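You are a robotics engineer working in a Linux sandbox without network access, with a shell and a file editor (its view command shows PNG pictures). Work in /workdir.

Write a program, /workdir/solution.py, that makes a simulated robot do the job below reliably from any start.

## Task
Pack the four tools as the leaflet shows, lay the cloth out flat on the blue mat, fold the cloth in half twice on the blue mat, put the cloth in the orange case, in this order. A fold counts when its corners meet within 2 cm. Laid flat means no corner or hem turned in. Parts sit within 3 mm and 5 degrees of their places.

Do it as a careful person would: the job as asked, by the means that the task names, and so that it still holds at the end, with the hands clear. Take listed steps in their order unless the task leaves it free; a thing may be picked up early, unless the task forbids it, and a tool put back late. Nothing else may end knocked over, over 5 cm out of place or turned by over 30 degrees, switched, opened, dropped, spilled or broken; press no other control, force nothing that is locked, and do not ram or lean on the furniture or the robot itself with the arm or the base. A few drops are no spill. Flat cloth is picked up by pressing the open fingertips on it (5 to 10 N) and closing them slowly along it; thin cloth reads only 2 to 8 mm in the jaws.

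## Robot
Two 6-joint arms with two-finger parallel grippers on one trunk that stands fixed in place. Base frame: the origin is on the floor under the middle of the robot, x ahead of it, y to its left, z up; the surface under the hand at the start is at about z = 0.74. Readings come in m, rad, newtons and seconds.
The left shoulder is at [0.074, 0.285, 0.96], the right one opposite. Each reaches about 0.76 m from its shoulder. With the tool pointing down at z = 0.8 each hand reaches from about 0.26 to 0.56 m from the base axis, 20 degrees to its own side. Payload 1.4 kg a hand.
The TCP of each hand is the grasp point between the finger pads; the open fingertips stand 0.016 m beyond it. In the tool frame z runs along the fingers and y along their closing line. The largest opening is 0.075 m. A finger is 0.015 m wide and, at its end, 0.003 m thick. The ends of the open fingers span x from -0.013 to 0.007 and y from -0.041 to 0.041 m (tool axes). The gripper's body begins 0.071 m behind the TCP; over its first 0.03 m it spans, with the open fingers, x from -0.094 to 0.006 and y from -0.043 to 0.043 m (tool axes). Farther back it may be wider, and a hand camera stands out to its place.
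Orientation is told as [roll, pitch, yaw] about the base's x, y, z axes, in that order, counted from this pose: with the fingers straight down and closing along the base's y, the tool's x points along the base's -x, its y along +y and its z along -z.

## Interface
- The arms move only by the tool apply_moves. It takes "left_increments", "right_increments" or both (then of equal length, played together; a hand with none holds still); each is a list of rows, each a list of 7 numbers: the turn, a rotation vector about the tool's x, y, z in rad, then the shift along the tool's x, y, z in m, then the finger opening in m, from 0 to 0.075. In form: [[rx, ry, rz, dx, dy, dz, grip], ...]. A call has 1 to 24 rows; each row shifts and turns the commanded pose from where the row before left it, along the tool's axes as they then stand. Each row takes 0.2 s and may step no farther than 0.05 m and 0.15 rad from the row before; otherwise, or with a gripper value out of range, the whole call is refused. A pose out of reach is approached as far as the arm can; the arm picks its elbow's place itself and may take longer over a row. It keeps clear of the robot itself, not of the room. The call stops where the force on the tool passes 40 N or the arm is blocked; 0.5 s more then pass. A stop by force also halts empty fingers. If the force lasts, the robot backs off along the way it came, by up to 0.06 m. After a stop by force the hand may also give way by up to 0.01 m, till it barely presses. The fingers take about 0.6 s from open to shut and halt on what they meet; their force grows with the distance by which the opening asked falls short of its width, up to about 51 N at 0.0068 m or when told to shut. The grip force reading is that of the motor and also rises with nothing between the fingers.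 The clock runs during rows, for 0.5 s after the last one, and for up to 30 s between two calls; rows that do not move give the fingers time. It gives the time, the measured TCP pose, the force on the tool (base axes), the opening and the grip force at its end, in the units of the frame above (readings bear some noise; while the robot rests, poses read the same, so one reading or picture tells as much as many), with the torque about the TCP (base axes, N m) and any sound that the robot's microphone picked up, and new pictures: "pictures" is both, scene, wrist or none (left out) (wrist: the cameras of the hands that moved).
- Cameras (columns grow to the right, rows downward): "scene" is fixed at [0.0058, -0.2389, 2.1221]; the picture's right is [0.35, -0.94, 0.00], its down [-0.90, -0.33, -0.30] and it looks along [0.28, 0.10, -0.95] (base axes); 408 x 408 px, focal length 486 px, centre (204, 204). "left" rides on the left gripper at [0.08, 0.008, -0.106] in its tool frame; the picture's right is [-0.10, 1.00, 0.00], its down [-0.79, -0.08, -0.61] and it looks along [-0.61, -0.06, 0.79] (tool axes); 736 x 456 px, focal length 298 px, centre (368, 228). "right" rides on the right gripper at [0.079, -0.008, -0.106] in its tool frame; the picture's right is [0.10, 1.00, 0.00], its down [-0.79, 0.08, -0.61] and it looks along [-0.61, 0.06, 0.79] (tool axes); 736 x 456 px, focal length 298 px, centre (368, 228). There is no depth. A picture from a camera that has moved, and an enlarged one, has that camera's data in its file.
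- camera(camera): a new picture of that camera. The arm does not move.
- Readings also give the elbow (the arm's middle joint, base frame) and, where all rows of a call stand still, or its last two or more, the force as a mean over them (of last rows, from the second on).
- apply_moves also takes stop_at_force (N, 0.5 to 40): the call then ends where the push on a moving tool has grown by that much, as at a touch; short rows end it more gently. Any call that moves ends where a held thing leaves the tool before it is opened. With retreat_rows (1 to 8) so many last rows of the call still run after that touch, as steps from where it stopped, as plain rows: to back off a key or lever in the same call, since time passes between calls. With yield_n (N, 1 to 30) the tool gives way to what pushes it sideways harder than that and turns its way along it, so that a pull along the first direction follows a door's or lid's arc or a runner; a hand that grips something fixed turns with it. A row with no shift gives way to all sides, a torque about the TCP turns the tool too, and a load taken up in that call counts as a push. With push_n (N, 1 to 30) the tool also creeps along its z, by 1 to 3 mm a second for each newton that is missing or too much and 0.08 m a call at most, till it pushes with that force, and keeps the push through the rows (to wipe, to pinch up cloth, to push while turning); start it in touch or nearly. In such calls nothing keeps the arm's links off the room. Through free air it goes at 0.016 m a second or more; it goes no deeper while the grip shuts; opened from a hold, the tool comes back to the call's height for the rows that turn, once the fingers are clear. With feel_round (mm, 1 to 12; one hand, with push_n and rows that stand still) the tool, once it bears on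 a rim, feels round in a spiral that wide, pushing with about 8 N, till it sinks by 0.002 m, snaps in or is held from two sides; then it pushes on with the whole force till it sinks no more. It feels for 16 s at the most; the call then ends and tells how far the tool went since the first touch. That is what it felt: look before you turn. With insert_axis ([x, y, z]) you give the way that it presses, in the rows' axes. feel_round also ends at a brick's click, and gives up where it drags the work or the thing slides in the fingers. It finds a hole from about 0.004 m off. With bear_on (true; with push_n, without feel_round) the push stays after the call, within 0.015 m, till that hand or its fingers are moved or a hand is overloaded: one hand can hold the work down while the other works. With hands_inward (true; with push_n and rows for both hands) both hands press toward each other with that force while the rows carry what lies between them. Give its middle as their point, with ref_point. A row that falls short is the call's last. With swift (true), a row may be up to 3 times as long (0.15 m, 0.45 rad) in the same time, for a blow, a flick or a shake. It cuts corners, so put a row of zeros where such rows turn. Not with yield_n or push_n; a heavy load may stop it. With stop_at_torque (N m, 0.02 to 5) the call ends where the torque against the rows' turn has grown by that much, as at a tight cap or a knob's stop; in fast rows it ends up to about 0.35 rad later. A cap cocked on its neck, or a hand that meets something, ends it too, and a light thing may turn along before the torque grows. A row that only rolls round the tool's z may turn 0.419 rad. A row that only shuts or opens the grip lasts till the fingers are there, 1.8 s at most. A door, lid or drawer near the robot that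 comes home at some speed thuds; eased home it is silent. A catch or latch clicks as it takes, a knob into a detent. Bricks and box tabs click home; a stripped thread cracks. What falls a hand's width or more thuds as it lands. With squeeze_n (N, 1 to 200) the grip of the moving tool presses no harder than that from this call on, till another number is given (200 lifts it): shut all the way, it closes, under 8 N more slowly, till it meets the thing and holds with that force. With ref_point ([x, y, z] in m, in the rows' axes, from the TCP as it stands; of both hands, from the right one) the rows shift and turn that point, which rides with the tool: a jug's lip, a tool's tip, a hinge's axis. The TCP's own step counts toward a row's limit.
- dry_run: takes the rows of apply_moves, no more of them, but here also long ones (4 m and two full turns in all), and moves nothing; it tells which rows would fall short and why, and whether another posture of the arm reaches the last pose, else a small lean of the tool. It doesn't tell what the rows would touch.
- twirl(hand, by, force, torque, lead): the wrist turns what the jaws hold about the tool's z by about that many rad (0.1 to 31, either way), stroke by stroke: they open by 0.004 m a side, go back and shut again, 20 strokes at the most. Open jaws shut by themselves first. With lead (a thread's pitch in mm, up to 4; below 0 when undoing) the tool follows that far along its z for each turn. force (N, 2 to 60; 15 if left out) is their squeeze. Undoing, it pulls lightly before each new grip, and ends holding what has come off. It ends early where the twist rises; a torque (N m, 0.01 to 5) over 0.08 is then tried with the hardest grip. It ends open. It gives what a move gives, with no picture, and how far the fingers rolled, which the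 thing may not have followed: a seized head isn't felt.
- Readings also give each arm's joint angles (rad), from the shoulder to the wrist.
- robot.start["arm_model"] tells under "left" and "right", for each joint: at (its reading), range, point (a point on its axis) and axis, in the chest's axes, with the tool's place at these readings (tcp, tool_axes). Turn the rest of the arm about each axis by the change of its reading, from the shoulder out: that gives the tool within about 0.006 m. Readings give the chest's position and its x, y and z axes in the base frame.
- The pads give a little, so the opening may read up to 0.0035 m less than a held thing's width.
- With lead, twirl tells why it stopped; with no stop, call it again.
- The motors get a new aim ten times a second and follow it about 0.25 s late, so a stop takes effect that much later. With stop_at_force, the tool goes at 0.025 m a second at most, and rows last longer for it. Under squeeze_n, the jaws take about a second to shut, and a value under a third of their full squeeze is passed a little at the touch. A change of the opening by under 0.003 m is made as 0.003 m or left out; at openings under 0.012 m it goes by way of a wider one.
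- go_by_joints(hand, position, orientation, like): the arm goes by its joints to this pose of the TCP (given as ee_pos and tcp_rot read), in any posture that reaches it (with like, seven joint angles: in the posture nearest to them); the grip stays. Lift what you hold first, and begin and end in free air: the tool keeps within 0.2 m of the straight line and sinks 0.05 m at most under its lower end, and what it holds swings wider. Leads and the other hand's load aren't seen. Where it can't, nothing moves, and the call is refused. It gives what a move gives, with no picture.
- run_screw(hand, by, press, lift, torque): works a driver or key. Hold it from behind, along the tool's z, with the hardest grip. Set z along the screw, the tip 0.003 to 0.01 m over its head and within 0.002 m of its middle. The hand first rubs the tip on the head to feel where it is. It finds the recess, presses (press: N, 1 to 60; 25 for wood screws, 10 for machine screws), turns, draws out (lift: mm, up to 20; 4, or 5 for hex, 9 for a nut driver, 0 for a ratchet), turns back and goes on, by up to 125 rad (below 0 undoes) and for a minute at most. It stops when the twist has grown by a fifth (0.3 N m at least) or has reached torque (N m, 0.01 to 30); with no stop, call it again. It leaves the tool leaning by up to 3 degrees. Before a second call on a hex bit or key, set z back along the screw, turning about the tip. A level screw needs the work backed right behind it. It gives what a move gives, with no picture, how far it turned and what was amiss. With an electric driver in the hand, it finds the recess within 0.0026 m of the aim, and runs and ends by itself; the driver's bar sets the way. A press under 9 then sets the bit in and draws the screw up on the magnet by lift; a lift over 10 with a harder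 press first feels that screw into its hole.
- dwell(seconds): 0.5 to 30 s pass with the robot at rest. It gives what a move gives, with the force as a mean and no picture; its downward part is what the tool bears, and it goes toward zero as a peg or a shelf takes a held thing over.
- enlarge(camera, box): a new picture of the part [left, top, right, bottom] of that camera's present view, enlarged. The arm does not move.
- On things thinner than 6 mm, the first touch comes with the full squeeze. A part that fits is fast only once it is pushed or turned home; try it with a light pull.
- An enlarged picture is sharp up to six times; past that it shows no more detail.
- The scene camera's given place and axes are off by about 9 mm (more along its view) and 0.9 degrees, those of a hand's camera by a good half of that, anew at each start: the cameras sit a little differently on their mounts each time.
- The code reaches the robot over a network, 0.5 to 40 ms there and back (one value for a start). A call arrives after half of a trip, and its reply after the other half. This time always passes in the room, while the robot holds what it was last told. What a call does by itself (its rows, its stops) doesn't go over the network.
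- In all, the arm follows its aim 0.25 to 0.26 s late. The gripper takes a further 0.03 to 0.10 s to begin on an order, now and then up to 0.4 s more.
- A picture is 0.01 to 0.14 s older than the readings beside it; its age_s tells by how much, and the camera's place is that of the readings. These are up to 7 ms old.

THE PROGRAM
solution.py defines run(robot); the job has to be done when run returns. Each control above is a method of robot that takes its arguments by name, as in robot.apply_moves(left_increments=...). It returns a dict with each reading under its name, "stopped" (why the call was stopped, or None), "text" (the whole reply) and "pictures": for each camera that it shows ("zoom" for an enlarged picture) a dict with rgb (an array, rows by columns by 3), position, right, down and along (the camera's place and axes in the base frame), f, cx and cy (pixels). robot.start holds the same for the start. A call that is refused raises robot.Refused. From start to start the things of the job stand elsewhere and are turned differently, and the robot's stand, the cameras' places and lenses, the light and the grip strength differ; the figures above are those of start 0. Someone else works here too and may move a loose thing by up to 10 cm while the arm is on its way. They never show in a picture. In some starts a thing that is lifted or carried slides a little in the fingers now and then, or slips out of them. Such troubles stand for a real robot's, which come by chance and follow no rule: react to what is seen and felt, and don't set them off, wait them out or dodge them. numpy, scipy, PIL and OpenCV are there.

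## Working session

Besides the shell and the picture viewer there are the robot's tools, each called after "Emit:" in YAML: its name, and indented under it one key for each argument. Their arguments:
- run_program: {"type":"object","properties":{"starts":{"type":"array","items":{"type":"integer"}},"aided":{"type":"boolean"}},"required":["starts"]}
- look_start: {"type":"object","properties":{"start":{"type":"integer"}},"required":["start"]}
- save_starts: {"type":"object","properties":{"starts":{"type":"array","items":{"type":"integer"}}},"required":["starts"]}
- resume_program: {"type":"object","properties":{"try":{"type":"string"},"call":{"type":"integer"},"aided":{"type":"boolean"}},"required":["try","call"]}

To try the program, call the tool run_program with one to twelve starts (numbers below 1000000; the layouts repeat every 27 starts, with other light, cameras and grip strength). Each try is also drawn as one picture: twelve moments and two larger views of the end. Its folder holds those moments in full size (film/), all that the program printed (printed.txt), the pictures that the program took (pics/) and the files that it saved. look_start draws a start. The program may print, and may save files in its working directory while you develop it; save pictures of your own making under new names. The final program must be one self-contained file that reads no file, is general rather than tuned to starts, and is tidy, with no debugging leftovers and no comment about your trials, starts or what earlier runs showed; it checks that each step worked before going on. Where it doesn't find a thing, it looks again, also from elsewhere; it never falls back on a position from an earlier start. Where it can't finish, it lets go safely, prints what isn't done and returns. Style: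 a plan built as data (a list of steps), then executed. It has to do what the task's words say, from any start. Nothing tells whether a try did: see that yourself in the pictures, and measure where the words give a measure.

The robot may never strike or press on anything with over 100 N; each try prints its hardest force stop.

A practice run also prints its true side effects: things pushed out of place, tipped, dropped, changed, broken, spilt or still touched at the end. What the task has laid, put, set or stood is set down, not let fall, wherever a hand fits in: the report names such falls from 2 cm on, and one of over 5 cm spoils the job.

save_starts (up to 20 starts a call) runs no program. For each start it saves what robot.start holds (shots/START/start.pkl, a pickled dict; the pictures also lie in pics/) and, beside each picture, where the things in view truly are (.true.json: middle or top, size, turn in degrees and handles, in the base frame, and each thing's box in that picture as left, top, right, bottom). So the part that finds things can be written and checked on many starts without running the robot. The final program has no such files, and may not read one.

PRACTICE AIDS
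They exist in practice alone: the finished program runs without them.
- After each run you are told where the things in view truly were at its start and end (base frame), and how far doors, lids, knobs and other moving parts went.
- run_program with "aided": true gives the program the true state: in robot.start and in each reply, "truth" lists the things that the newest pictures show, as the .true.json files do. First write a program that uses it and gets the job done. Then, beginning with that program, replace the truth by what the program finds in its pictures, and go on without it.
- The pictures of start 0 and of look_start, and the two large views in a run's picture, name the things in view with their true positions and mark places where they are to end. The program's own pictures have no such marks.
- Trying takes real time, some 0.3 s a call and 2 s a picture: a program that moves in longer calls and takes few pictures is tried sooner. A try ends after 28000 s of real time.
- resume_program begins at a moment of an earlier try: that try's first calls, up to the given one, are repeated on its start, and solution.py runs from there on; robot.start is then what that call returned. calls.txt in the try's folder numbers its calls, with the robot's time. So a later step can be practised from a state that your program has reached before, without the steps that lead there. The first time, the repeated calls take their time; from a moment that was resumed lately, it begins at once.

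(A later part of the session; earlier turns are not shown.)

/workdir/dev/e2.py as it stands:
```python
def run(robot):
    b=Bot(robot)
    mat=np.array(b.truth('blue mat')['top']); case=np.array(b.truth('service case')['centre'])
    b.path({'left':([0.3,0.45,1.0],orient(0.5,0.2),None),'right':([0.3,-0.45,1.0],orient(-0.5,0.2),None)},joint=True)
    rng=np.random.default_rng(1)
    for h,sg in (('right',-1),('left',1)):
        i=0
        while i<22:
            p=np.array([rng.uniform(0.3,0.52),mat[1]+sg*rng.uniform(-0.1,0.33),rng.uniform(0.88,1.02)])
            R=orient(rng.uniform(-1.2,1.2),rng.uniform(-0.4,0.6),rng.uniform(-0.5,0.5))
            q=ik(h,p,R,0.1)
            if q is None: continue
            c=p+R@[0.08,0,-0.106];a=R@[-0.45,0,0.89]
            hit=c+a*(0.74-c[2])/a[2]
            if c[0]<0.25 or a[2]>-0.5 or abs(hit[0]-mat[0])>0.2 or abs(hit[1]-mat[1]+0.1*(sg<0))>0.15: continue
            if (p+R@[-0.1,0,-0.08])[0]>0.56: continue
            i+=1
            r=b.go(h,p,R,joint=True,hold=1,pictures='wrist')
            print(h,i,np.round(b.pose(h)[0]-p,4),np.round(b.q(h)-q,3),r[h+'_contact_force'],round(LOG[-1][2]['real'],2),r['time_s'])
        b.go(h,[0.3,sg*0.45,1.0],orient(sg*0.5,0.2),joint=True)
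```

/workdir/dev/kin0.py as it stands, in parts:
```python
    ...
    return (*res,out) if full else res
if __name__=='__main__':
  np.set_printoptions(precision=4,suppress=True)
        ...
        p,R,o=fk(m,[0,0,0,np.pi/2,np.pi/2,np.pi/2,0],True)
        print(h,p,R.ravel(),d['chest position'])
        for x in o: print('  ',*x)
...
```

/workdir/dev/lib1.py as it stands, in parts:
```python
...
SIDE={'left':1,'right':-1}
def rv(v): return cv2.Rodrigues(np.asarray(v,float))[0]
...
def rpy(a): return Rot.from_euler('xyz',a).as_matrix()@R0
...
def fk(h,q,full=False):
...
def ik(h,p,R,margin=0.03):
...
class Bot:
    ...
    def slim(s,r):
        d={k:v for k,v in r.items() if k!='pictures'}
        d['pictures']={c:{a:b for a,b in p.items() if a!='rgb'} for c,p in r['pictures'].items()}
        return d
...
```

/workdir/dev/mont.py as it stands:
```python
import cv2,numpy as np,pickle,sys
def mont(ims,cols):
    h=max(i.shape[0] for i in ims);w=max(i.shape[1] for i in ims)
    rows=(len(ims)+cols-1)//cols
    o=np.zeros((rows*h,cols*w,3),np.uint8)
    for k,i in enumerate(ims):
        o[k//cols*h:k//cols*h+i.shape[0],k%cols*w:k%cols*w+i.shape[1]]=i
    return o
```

```bash
cd /workdir/dev; cat > an1.py <<'E'
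import glob,json,sys
from lib1 import *
from mont import mont
from scipy.optimize import least_squares
from scipy.ndimage import map_coordinates
np.set_printoptions(precision=2,suppress=True,linewidth=160)
def load(f):
    j=json.load(open(f[:-4]+'.json'));j['rgb']=cv2.imread(f)[:,:,::-1];return j
def edgepts(rgb,kind):
    f=cv2.GaussianBlur(rgb.astype(np.float32),(0,0),0.8);r,g,b=f[...,0],f[...,1],f[...,2]
    if kind=='mat': m=((b-r)/(b+r+10)>0.22)&(b>45)
    else: m=((r-b)/(b+r+10)>0.3)&((r-g)/(r+g+10)>0.15)&(g>b*1.15)
    n,l,st,_=cv2.connectedComponentsWithStats(m.astype(np.uint8))
    m=np.isin(l,[i for i in range(1,n) if st[i,4]>1500])
    cs,_=cv2.findContours(m.astype(np.uint8),cv2.RETR_EXTERNAL,cv2.CHAIN_APPROX_NONE)
    if not cs: return np.zeros((0,2)),np.zeros((0,2))
    P=np.vstack([c[::3,0] for c in cs]).astype(float)
    sm=cv2.GaussianBlur(m.astype(np.float32),(0,0),2.5);gx,gy=cv2.Sobel(sm,cv2.CV_32F,1,0),cv2.Sobel(sm,cv2.CV_32F,0,1)
    i=P.astype(int);N=-np.c_[gx[i[:,1],i[:,0]],gy[i[:,1],i[:,0]]];N/=np.linalg.norm(N,axis=1)[:,None]+1e-9
    ok=(P[:,0]>6)&(P[:,1]>6)&(P[:,0]<m.shape[1]-7)&(P[:,1]<m.shape[0]-7);P,N=P[ok],N[ok]
    t=np.arange(-5,5.1,0.5);S=P[:,None]+t[None,:,None]*N[:,None]
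    C=np.stack([map_coordinates(f[...,k],[S[...,1],S[...,0]],order=1) for k in range(3)],-1)
    o=C[:,-3:].mean(1);ok=(o.min(1)>65)&(np.ptp(o,axis=1)/o.max(1)<0.25)
    F=(C[...,2]-C[...,0])*(1 if kind=='mat' else -1)
    G=F[:,:-1]-F[:,1:];G=np.maximum(G-0.3*G.max(1,keepdims=True),0);off=(G*(t[1:]-0.25)).sum(1)/(G.sum(1)+1e-9)
    P=P+off[:,None]*N+0.5
    return P[ok],N[ok]
def proj(c,pos,R,X):
    x=(X-pos)@R;return c['f']*x[...,:2]/x[...,2:]+[c['cx'],c['cy']]
def segs(mat,case,pos):
    m=mat+np.array([[-.2,-.205,0],[.2,-.205,0],[.2,.205,0],[-.2,.205,0]])
    S=[('mat',m[i],m[(i+1)%4]) for i in range(4)]
    b=case+np.array([[-.143,-.106,0],[.143,-.106,0],[.143,.106,0],[-.143,.106,0]])
    for i in range(4):
        a,e=b[i].copy(),b[(i+1)%4].copy();n=np.cross(e-a,[0,0,1])
        a[2]=e[2]=0.74 if (pos-a)@n>0 else 0.776
        S.append(('case',a,e))
    return S
def fitpose(c,mat,case,R_init=None,p_init=None):
    R=np.array([c['right'],c['down'],c['along']]).T;u,_,v=np.linalg.svd(R);R=u@v;pos=np.array(c['position'])
    Rr,pr=R,pos
    E={k:edgepts(c['rgb'],k) for k in('mat','case')}
    rays={k:np.c_[(E[k][0]-[c['cx'],c['cy']])/c['f'],np.ones(len(E[k][0]))] for k in E}
    x=np.zeros(6)
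    for gate in (60,30,15,8,4,2,1.5):
        pos,R=pr+x[:3],rv(x[3:])@Rr
        S=segs(mat,case,pos);A=[];B=[];D=[];cnt=[]
        for k,a,e in S:
            n=R.T@np.cross(a-pos,e-pos);n/=np.linalg.norm(n[:2]);d=rays[k]@n*c['f']
            w=rays[k]@R.T;X=pos+w*((a[2]-pos[2])/w[:,2])[:,None];u=(X-a)@(e-a)/((e-a)@(e-a))
            ok=(abs(d)<gate)&(E[k][1]@n[:2]>0.85)&(u>-gate/300)&(u<1+gate/300)
            cnt.append(ok.sum())
            A+=[a]*ok.sum();B+=[e]*ok.sum();D+=list(rays[k][ok])
        A,B,D=map(np.array,(A,B,D))
        if len(A)<20: return None
        def res(x):
            n=np.cross(A-pr-x[:3],B-pr-x[:3])@(rv(x[3:])@Rr);n/=np.linalg.norm(n[:,:2],axis=1)[:,None]
            return np.r_[(n*D).sum(1)*c['f'],x[:3]/0.03*gate/4,x[3:]/0.1]
        o=least_squares(res,x,loss='soft_l1',f_scale=gate/4);x=o.x
    cov=np.linalg.inv(o.jac.T@o.jac)
    return dict(x=x,pos=pr+x[:3],R=rv(x[3:])@Rr,rms=np.sqrt(np.mean(o.fun[:-6]**2)),cnt=cnt,sd=np.sqrt(np.diag(cov)),E=E,A=A,B=B,D=D,pr=pr,Rr=Rr)
if __name__=='__main__':
  out={}
  for run in sys.argv[1:]:
    L=pickle.load(open(run+'/log.pkl','rb'));T={t['name']:t for t in L[0][2]['truth']}
    mat=np.array(T['blue mat']['top']);case=np.array(T['service case']['centre']);ims=[]
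    for i,(n,k,d) in enumerate(L):
        for h in SIDE:
            if h not in d['pictures'] or i==0: continue
            f=f'{run}/pics/{i:03d}_{h}.png';c=load(f);r=fitpose(c,mat,case)
            if r is None: continue
            r['d']=d;r['h']=h;r['i']=i;r['prev']=L[i-1][2];out.setdefault(run,[]).append(r)
            if len(sys.argv)==2: print(i,h,np.round(r['x'][:3]*1000,1),np.degrees(r['x'][3:]),round(r['rms'],2),np.array(r['cnt']),np.round(r['sd'][:3]*1000,1))
  pickle.dump(out,open('poses.pkl','wb'))
E
python3 an1.py ../runs/006_start16
```

```text
2 right [  80.5  -29.9 -116.9] [-11.95   3.86  -4.46] 0.56 [66 95  0  0 36  0 53  0] [ 8.6  7.6 15.3]Traceback (most recent call last):
  File "/workdir/dev/an1.py", line 70, in <module>
    f=f'{run}/pics/{i:03d}_{h}.png';c=load(f);r=fitpose(c,mat,case)
                                      ~~~~^^^
  File "/workdir/dev/an1.py", line 8, in load
    j=json.load(open(f[:-4]+'.json'));j['rgb']=cv2.imread(f)[:,:,::-1];return j
                ~~~~^^^^^^^^^^^^^^^^
FileNotFoundError: [Errno 2] No such file or directory: '../runs/006_start16/pics/003_right.json'
```

```bash
cd /workdir/dev; ls ../runs/006_start16/pics | head -30 | tr '\n' ' '; head -8 ../runs/006_start16/calls.txt; sed -i "s/f=f'{run}\/pics\/{i:03d}_{h}.png';c=load(f)/f=FS[h].pop(0);c=load(f)/; s/    for i,(n,k,d) in enumerate(L):/    FS={h:sorted(glob.glob(f'{run}\/pics\/*_{h}.png'))[1:] for h in SIDE}\n    for i,(n,k,d) in enumerate(L):/" an1.py; python3 an1.py ../runs/006_start16
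```

```text
000_left.json 000_left.png 000_right.json 000_right.png 000_scene.json 000_scene.png 002_right.json 002_right.png 004_right.json 004_right.png 005_right.json 005_right.png 006_right.json 006_right.png 008_right.json 008_right.png 009_right.json 009_right.png 010_right.json 010_right.png 012_right.json 012_right.png 013_right.json 013_right.png 014_right.json 014_right.png 016_right.json 016_right.png 017_right.json 017_right.png 1 3.2 s apply_moves
2 7.2 s apply_moves
3 9.2 s apply_moves
4 11.8 s apply_moves
5 13.9 s apply_moves
6 16.8 s apply_moves
7 18.6 s apply_moves
8 20.5 s apply_moves
2 right [  80.5  -29.9 -116.9] [-11.95   3.86  -4.46] 0.56 [66 95  0  0 36  0 53  0] [ 8.6  7.6 15.3]
3 right [-2.6  2.   0.9] [-0.46 -1.41  0.68] 0.38 [60 54 87 54 24  6 17  0] [0.4 0.4 0.2]
4 right [-10.4   2.2   4.4] [-0.55 -0.83  0.72] 0.11 [86 29 57  0  0 40 66  0] [2.7 0.7 1.9]
5 right [-1.8 -1.4  3.6] [-0.11 -1.4   0.73] 0.06 [10 43 53 58  0  0  0  0] [1.3 0.5 0.6]
6 right [-5.3  3.9  1.8] [-0.74 -1.32  0.67] 0.54 [70 79 25  0 30 38 52  0] [1.6 0.5 0.8]
7 right [-2.3  2.3  2.9] [-0.19 -0.88  0.61] 0.4 [94 77  6  0 85 17 62  0] [0.8 0.3 0.3]
8 right [-6.  -0.8  2.5] [-0.12 -1.01  0.96] 0.24 [ 9 50 31 58 18 34  2  6] [0.7 0.6 0.5]
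9 right [-5.3  1.2  0.2] [ 0.22 -1.15  0.9 ] 0.39 [60 39 71 69 20 51 61  0] [0.4 0.4 0.3]
10 right [-5.2 -0.3  0.7] [-0.   -0.91  0.7 ] 0.34 [ 51  73  64 118   0   8  25   0] [0.5 0.7 0.5]
11 right [-5.  -1.4  4.5] [-0.53 -1.    0.55] 0.2 [48 80 71 39  0 37 25  0] [0.4 0.2 0.4]
12 right [1.5 5.3 1.6] [-1.36 -0.93  0.36] 0.32 [135  71   0   0  32   0  84   0] [5.6 1.  1. ]
13 right [-3.8  0.9  1.9] [-0.2  -1.11  0.49] 0.29 [82 61 84  0 36 37 18  0] [0.7 0.3 0.2]
14 right [-4.3  2.7  2.2] [-0.63 -1.37  0.8 ] 0.31 [85 65 43  0 45  0 25  8] [1.1 0.4 0.5]
15 right [-4.   0.2  0.8] [-0.08 -1.27  0.71] 0.58 [79 55 78  0  0 28 62  0] [1.5 1.7 0.4]
16 right [-5.4 -0.9  3.5] [-0.2  -0.59  0.89] 0.23 [115  40  34  93   0  35 102  12] [0.6 0.2 0.3]
17 right [-4.9 -0.8  1.6] [-0.15 -1.47  0.7 ] 0.42 [86 51 53 42  0 22 66  0] [0.6 0.8 0.5]
18 right [-4.3  0.7  2.5] [-0.38 -1.53  0.58] 0.46 [76 41 73 11  0  0 24  0] [1.  1.8 0.9]
19 right [-5.8 -2.1  4. ] [-0.25 -0.69  0.62] 0.18 [135  57  39 112   0  26  84   0] [0.7 0.2 0.2]
20 right [ 69.3  -0.7 -67.4] [-7.76  4.32 -3.01] 0.46 [103  80   0   0  35   0  59   0] [7.6 1.7 9.2]
21 right [-3.3  4.7  3.5] [-1.04 -1.39  0.46] 0.48 [135  63   0   0  39  26 103   0] [1.8 0.9 0.7]
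22 right [-4.3  3.2  0.7] [-0.5  -1.1   0.74] 0.51 [64 93 43  0 39 25 40  0] [1.5 0.8 0.7]
23 right [-7.6  2.  -1.6] [-0.38 -1.13  0.84] 0.22 [62 72 32  0 22 58  2  0] [1.4 0.3 1.1]
25 left [-13.8   0.3   0.8] [ 1.1  -3.86 -1.73] 0.37 [61 91 44  0 39 30 44  0] [1.2 0.8 0.6]
26 left [-18.7  -6.7   4.6] [ 0.9  -3.55 -1.47] 0.21 [53 63 32 97  0 10 31  0] [0.7 0.8 0.5]
27 left [-10.    1.    3.7] [ 1.04 -3.83 -1.58] 0.4 [77 91 27  0 61 18 59 10] [1.2 0.7 0.6]
28 left [-9.6  2.7  8.1] [ 0.84 -3.61 -0.94] 0.47 [101  72   0   6  30   0  67  21] [1.1 0.7 0.6]
29 left [-8.3  1.2 10.6] [ 1.23 -3.56 -1.71] 0.35 [64 67 44 38 31  0 43 20] [1.3 0.4 0.5]
30 left [-17.8  -7.2   4.6] [ 1.05 -3.03 -1.28] 0.06 [11 69 74  0  0  0  0  0] [ 9.6 11.1  0.8]
31 left [-9.1 -0.9  7.3] [ 0.69 -3.58 -1.8 ] 0.41 [116  63   0   0  55   1  68  40] [1.4 0.5 0.5]
32 left [-1.9  5.6  1.8] [ 0.64 -4.37 -2.59] 0.19 [34 24 95 67  2  0  7 13] [1.4 0.3 0.7]
33 left [-12.3   3.5   6. ] [ 1.63 -3.58 -0.94] 0.42 [77 67 36  0 24 23 55  0] [2.  0.8 0.9]
34 left [-12.7   1.6   3.1] [ 1.59 -3.83 -2.53] 0.43 [84 53 96  0  0 23 61  0] [1.4 0.7 0.9]
35 left [-10.7   3.8   3.9] [ 1.66 -3.83 -0.95] 0.44 [ 87 102  43   0  28  25  65   0] [1.2 0.7 0.5]
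36 left [-14.6   1.5   2.9] [ 1.86 -3.59 -1.43] 0.39 [57 85 60  0  0 30 34  0] [1.5 0.9 1.3]
37 left [-14.7  -5.5   5. ] [ 1.65 -2.99 -2.34] 0.07 [  0  76 109  13   0   0   0   0] [12.6  6.1  1.2]
38 left [-4.  10.   3.2] [ 2.23 -3.78 -1.81] 0.32 [52 52 58 39 29  2 37 10] [1.3 0.3 0.7]
39 left [-19.1  -5.6   4.9] [ 1.24 -3.53 -1.69] 0.06 [34 73 49  0  0  0  0  0] [2.9 2.4 0.7]
40 left [-9.4  1.3  8.7] [ 0.89 -3.37 -1.33] 0.44 [75 85  5  0 53  0 59 17] [1.1 0.6 0.5]
41 left [-17.1  -8.1   3.3] [ 0.46 -2.59 -1.83] 0.08 [21 80 94 60  0  0  0  0] [0.5 0.6 0.5]
42 left [-7.9 -0.3  7.3] [ 0.76 -3.44 -2.16] 0.34 [72 58 41 79 52  0 42 29] [0.7 0.3 0.4]
43 left [-6.7  1.2  7.2] [ 0.54 -3.7  -1.57] 0.47 [115  73   0  18  23   0  62  31] [1.  0.5 0.3]
44 left [-17.8  -3.6   4.3] [ 1.18 -3.91 -2.12] 0.44 [52 37 42 85  0  8 26  0] [0.6 0.7 0.3]
45 left [-17.   -4.9   5.6] [ 1.59 -3.36 -1.64] 0.07 [  0  75 104  41   0   0   0   0] [3.2 1.8 1.2]
46 left [-11.3   3.5  -0.1] [ 1.29 -4.24 -2.39] 0.44 [82 45 92  0 50 21 63  0] [0.8 0.4 0.6]
```

```bash
cd /workdir/dev; python3 an1.py ../runs/006_start16 ../runs/006_start3 ../runs/006_start21; cat > an2.py <<'E'
from an1 import *
out=pickle.load(open('poses.pkl','rb'))
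def grav(h,q):
    p,R,J=fk(h,q,True)
    ms=[(1,(J[1][0]+J[2][0])/2,1.2),(2,(J[2][0]+J[3][0])/2,1.0),(3,J[4][0],0.45),(4,J[4][0]+R[:,2]*0.03,0.4),(5,p+R@[-0.035,0,-0.1],0.7)]
    return np.array([sum(np.cross(c-J[j][0],[0,0,-9.81*m])@J[j][1] for k,c,m in ms if k>=j) for j in range(6)])
def fit(V,h,terms,show=True,usecase=False):
    for r in V:
        d=r['d'];r['q']=ik(h,np.array(d[h+'_ee_pos']),rpy(d[h+'_tcp_rot']),-0.2);r['g']=grav(h,r['q'])
        r['dq']=np.sign(r['q']-np.delete(r['prev'][h+'_joint angles'],2))
        p,R=fk(h,r['q']);r['cp']=R.T@(r['pr']-p);r['cR']=R.T@r['Rr']
        r['m']=(abs(r['A'][:,2]-0.742)<1e-4)|usecase
    def pose(x,r):
        q=r['q']+x[:6]+x[12:18]*r['g']*('g' in terms)+x[18:24]*np.tanh(r['g']/0.05)*('b' in terms)+x[24:30]*r['dq']*('d' in terms)+x[36:42]*(r['q']-[0,0.5,1.3,1,1.57,0])*('s' in terms)
        p,R=fk(h,q);B=rv(x[33:36]*('B' in terms));o=np.array([0.06,0.3*SIDE[h],0.92])
        p=o+B@(p-o)+x[30:33]*('B' in terms);R=B@R
        return p+R@(r['cp']+x[6:9]),R@rv(x[9:12])@r['cR'],p,R
    def res(x):
        o=[]
        for r in V:
            p,R=pose(x,r)[:2];m=r['m']
            n=np.cross(r['A'][m]-p,r['B'][m]-p)@R;n/=np.linalg.norm(n[:,:2],axis=1)[:,None]
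            o.append((n*r['D'][m]).sum(1)[::4]*297.6)
        return np.r_[np.concatenate(o),x/np.r_[[.03]*6,[.004]*3,[.01]*3,[.01]*18,[.003]*3,[.01]*9]]
    o=least_squares(res,np.zeros(42),loss='soft_l1',f_scale=0.5);x=o.x
    print(h,terms,'rms %.2f med %.2f'%(np.sqrt(np.mean(o.fun[:-42]**2)),np.median(abs(o.fun[:-42]))))
    if show:
        print('  off',np.degrees(x[:6]),'cam',x[6:9]*1000,np.degrees(x[9:12]))
        for k,i in(('g',12),('b',18),('d',24),('s',36)):
            if k in terms: print('  ',k,np.degrees(x[i:i+6]))
        if 'B' in terms: print('   B',x[30:33]*1000,np.degrees(x[33:36]))
    return x,pose
if __name__=='__main__':
  for run,rs in out.items():
    print(run)
    for h in SIDE:
        V=[r for r in rs if r['h']==h and np.abs(r['x'][:3]).max()<0.03 and sum(c>15 for c in r['cnt'][:4])>=3]
        for t in '','g','gb': fit(V,h,t,False)
        fit(V,h,'gbdsB')
E
python3 an2.py
```

```text
../runs/006_start16
left  rms 1.35 med 0.76
left g rms 0.98 med 0.48
left gb rms 0.94 med 0.48
left gbdsB rms 0.29 med 0.16
  off [ 0.6  -0.38  1.26 -2.78  1.63 -1.65] cam [ 4.65  2.05 -9.25] [-0.23 -0.07  0.  ]
   g [-0.    0.07 -0.09  0.45  0.94  0.01]
   b [ 0.   -0.04  0.08  0.09  0.06  0.03]
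   d [-0.11  0.03  0.02 -0.02 -0.02 -0.01]
   s [ 0.1  -0.1   0.05  0.15  0.18 -0.01]
   B [-6.05 -2.12  0.35] [-0.04 -1.1  -0.06]
right  rms 1.38 med 0.78
right g rms 1.15 med 0.70
right gb rms 1.07 med 0.61
right gbdsB rms 0.31 med 0.17
  off [ 0.06 -0.35 -0.27 -1.37  0.56 -0.55] cam [ 3.44  2.87 -3.26] [-0.23 -0.29 -0.19]
   g [-0.    0.1   0.3   0.25 -0.68  0.01]
   b [-0.   -0.04 -0.03  0.07  0.12  0.23]
   d [-0.1  -0.01  0.02  0.01 -0.04 -0.05]
   s [ 0.1   0.08  0.36  0.37 -0.44  0.07]
   B [1.69 1.29 4.1 ] [ 0.09 -0.92  0.01]
../runs/006_start3
left  rms 2.56 med 1.45
left g rms 2.47 med 1.35
left gb rms 2.49 med 1.23
left gbdsB rms 0.25 med 0.12
  off [-0.4  -0.05  0.35  3.23 -1.29 -0.92] cam [ 6.57  3.1  -5.64] [0.16 0.05 0.  ]
   g [-0.    0.11 -0.06  0.23 -0.2   0.02]
   b [ 0.   -0.01  0.04  0.18  0.08  0.28]
   d [-0.11 -0.02  0.02  0.02 -0.01 -0.09]
   s [ 0.1  -0.24  0.23  0.19 -0.17  0.06]
   B [14.9   1.41 -4.14] [-0.06 -1.2   0.04]
right  rms 1.46 med 0.74
right g rms 1.32 med 0.85
right gb rms 1.31 med 0.59
right gbdsB rms 0.27 med 0.14
  off [-0.1   0.62 -1.27  2.46 -0.87 -0.6 ] cam [  8.73  -2.01 -10.34] [ 0.25 -0.31 -0.01]
   g [0.   0.03 0.14 0.01 0.41 0.01]
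   b [-0.    0.06 -0.08  0.15  0.1   0.15]
   d [-0.15  0.02  0.03  0.03 -0.06 -0.03]
   s [ 0.2   0.04  0.08 -0.24  0.26  0.04]
   B [ 7.25 -3.03 -2.68] [-0.29 -1.1  -0.01]
../runs/006_start21
left  rms 1.14 med 0.63
left g rms 0.88 med 0.51
left gb rms 0.86 med 0.39
left gbdsB rms 0.33 med 0.18
  off [-0.1   0.43 -0.53 -0.44 -1.02 -2.8 ] cam [ 4.75  1.93 -4.65] [-0.74  0.31 -0.01]
   g [-0.   -0.01  0.14  0.32  0.25 -0.01]
   b [-0.    0.04 -0.05  0.15  0.09 -0.06]
   d [-0.15 -0.    0.02 -0.02 -0.05 -0.04]
   s [ 0.07  0.65  0.19  0.22 -0.17 -0.01]
   B [-0.75  0.8  -0.25] [ 0.08 -0.85  0.01]
right  rms 1.41 med 0.70
right g rms 0.96 med 0.43
right gb rms 0.92 med 0.45
right gbdsB rms 0.23 med 0.14
  off [-0.07  0.23 -0.49 -1.12 -0.48  5.25] cam [ 4.01  2.91 -1.6 ] [ 0.25 -0.16  0.08]
   g [-0.    0.04  0.04  0.21  0.25  0.01]
   b [ 0.    0.03 -0.05  0.09  0.07  0.09]
   d [-0.13 -0.04 -0.02 -0.01 -0.03 -0.05]
   s [ 0.06 -0.06 -0.    0.01 -0.14  0.04]
   B [-6.22 -4.13  2.04] [-0.29 -0.65 -0.01]
```

```bash
cd /workdir/dev; cat > an3.py <<'E'
from an2 import *
G={'off':(6,.04),'cam':(3,.005),'camr':(3,.01),'g':(6,.01),'b':(6,.005),'d':(6,.003),'s':(6,.01),'Bt':(3,.01),'Br':(3,.02),'f':(1,.02),'k1':(1,.02),'len':(4,.003),'mat':(2,.005),'edge':(1,.5),'c':(2,5)}
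def fit(V,h,terms,show=True):
    terms=terms.split();ix={};n=0
    for t in terms: ix[t]=slice(n,n+G[t][0]);n+=G[t][0]
    sig=np.concatenate([[G[t][1]]*G[t][0] for t in terms])
    for r in V:
        d=r['d'];r['q']=ik(h,np.array(d[h+'_ee_pos']),rpy(d[h+'_tcp_rot']),-0.2);r['g']=grav(h,r['q'])
        r['dq']=np.sign(r['q']-np.delete(r['prev'][h+'_joint angles'],2))
        p,R=fk(h,r['q']);r['cp']=R.T@(r['pr']-p);r['cR']=R.T@r['Rr']
        r['m']=np.flatnonzero(abs(r['A'][:,2]-0.742)<1e-4)[::5]
    ctr=np.mean(np.unique(np.vstack([r['A'][r['m']] for r in V]),axis=0),0)
    def res(x):
        P={t:x[ix[t]] if t in ix else np.zeros(G[t][0]) for t in G};o=[]
        for r in V:
            q=r['q']+P['off']+P['g']*r['g']+P['b']*np.tanh(r['g']/0.05)+P['d']*r['dq']+P['s']*(r['q']-[0,0.5,1.3,1,1.57,0])
            p,R,J=fk(h,q,True);B=rv(P['Br']);O=np.array([0.06,0.3*SIDE[h],0.92])
            for k in range(4): u=J[k+1][0]-J[k][0];p=p+P['len'][k]*u/np.linalg.norm(u)
            p=O+B@(p-O)+P['Bt'];R=B@R
            p,R=p+R@(r['cp']+P['cam']),R@rv(P['camr'])@r['cR'];m=r['m']
            A,Bb=[X+np.sign(X-ctr)*[*P['mat'],0]/2 for X in (r['A'][m],r['B'][m])]
            n=np.cross(A-p,Bb-p)@R;n/=np.linalg.norm(n[:,:2],axis=1)[:,None]
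            D=r['D'][m].copy();D[:,:2]+=P['c']/297.6;D[:,:2]*=(1-P['f'][0]+P['k1'][0]*(D[:,:2]**2).sum(1))[:,None]
            o.append((n*D).sum(1)*297.6+P['edge'][0])
        return np.r_[np.concatenate(o),x/sig*0.3]
    o=least_squares(res,np.zeros(n),loss='soft_l1',f_scale=0.5,x_scale=sig);x=o.x
    if show:
        print(h,'rms %.2f med %.2f'%(np.sqrt(np.mean(o.fun[:-n]**2)),np.median(abs(o.fun[:-n]))),' '.join(f"{t}{np.round(x[ix[t]]*(1000 if t in('cam','Bt','len','mat','f','k1') else 1 if t in('edge','c') else 57.3),2)}" for t in terms))
    return np.median(abs(o.fun[:-n]))
if __name__=='__main__':
  sets=[(h,[r for r in rs if r['h']==h and np.abs(r['x'][:3]).max()<0.03 and sum(c>15 for c in r['cnt'][:4])>=3]) for rs in out.values() for h in SIDE]
  for t in 'off cam camr Bt Br','off cam camr Bt Br d','off cam camr Bt Br d g','off cam camr Bt Br d g f k1','off cam camr Bt Br d g c','off cam camr Bt Br d g len','off cam camr Bt Br d g mat edge','off cam camr Bt Br d g s','off cam camr Bt Br d g b':
    print(t,np.array([fit(V,h,t,False) for h,V in sets]))
  for h,V in sets: fit(V,h,'off cam camr Bt Br d g f k1 mat edge b')
E
python3 an3.py
```

```text
off cam camr Bt Br [0.42 0.5  0.46 0.49 0.48 0.5 ]
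off cam camr Bt Br d [0.29 0.31 0.33 0.29 0.37 0.22]
off cam camr Bt Br d g [0.2  0.25 0.23 0.23 0.26 0.17]
off cam camr Bt Br d g f k1 [0.2  0.25 0.22 0.23 0.27 0.18]
off cam camr Bt Br d g c [0.21 0.25 0.23 0.22 0.26 0.17]
off cam camr Bt Br d g len [0.18 0.2  0.2  0.21 0.25 0.15]
off cam camr Bt Br d g mat edge [0.19 0.25 0.22 0.23 0.26 0.18]
off cam camr Bt Br d g s [0.15 0.21 0.2  0.15 0.27 0.18]
off cam camr Bt Br d g b [0.17 0.19 0.13 0.14 0.18 0.13]
left rms 0.28 med 0.16 off[ 0.58 -0.16  0.85 -2.63  1.63 -1.81] cam[ 4.62  1.78 -9.1 ] camr[-0.21 -0.07 -0.17] Bt[-6.27 -2.25 -0.16] Br[-0.   -1.16 -0.14] d[-0.11  0.03  0.01 -0.03 -0.02 -0.02] g[-0.    0.05 -0.02  0.31  0.73  0.05] f[1.13] k1[-0.12] mat[-0.1 -0.6] edge[0.14] b[-0.   -0.    0.01  0.1   0.07 -0.02]
right rms 0.32 med 0.19 off[ 0.07 -0.75 -0.01 -1.58  0.51 -0.52] cam[ 1.82  2.75 -3.09] camr[-0.24 -0.27 -0.21] Bt[3.4  3.33 1.63] Br[-0.06 -0.85  0.02] d[-0.1  -0.02  0.03  0.03 -0.05 -0.04] g[ 0.    0.08  0.39 -0.2   0.06  0.03] f[-4.84] k1[0.91] mat[-2.73 -2.62] edge[0.08] b[ 0.   -0.01 -0.    0.11  0.09  0.17]
left rms 0.23 med 0.10 off[-0.26 -0.29  0.69  3.73 -1.27 -0.88] cam[ 5.97  2.73 -6.29] camr[ 0.16 -0.17 -0.04] Bt[ 16.17   1.15 -10.58] Br[-0.14 -1.24  0.06] d[-0.09 -0.03  0.02  0.01 -0.01 -0.07] g[-0.    0.09 -0.11  0.02 -0.51  0.12] f[-4.04] k1[-0.59] mat[-5.58 -5.12] edge[-1.48] b[ 0.   -0.    0.01  0.21  0.08  0.34]
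right rms 0.28 med 0.14 off[ 0.01  0.73 -1.5   2.36 -0.88 -0.47] cam[  8.39  -2.52 -10.9 ] camr[ 0.21 -0.19 -0.17] Bt[ 7.27 -3.4  -3.08] Br[-0.3  -1.06  0.  ] d[-0.14  0.03  0.05  0.01 -0.06 -0.04] g[ 0.    0.02  0.18  0.17  0.08 -0.01] f[0.91] k1[-0.4] mat[0.6  1.35] edge[0.59] b[-0.    0.01 -0.02  0.12  0.11 -0.08]
left rms 0.34 med 0.17 off[-0.08 -0.32 -0.09 -0.36 -1.04 -3.05] cam[ 4.89  1.52 -5.22] camr[-0.73  0.39 -0.25] Bt[-0.3   0.17 -1.3 ] Br[ 0.13 -0.88  0.02] d[-0.15  0.    0.02 -0.01 -0.05 -0.05] g[-0.    0.06  0.07  0.31  0.71 -0.1 ] f[3.21] k1[-0.28] mat[ 0.26 -0.17] edge[0.53] b[ 0.   -0.01 -0.    0.15  0.09 -0.15]
right rms 0.23 med 0.13 off[-0.03  0.68 -0.86 -1.27 -0.49  4.53] cam[ 3.94  4.64 -1.34] camr[ 0.27 -0.1   0.82] Bt[-7.07 -4.71  3.29] Br[-0.27 -0.71 -0.01] d[-0.13 -0.03 -0.01 -0.   -0.03 -0.06] g[0.   0.02 0.1  0.21 0.64 0.07] f[-0.91] k1[-0.67] mat[0.56 0.4 ] edge[0.08] b[ 0.    0.01 -0.01  0.1   0.06 -0.04]
```

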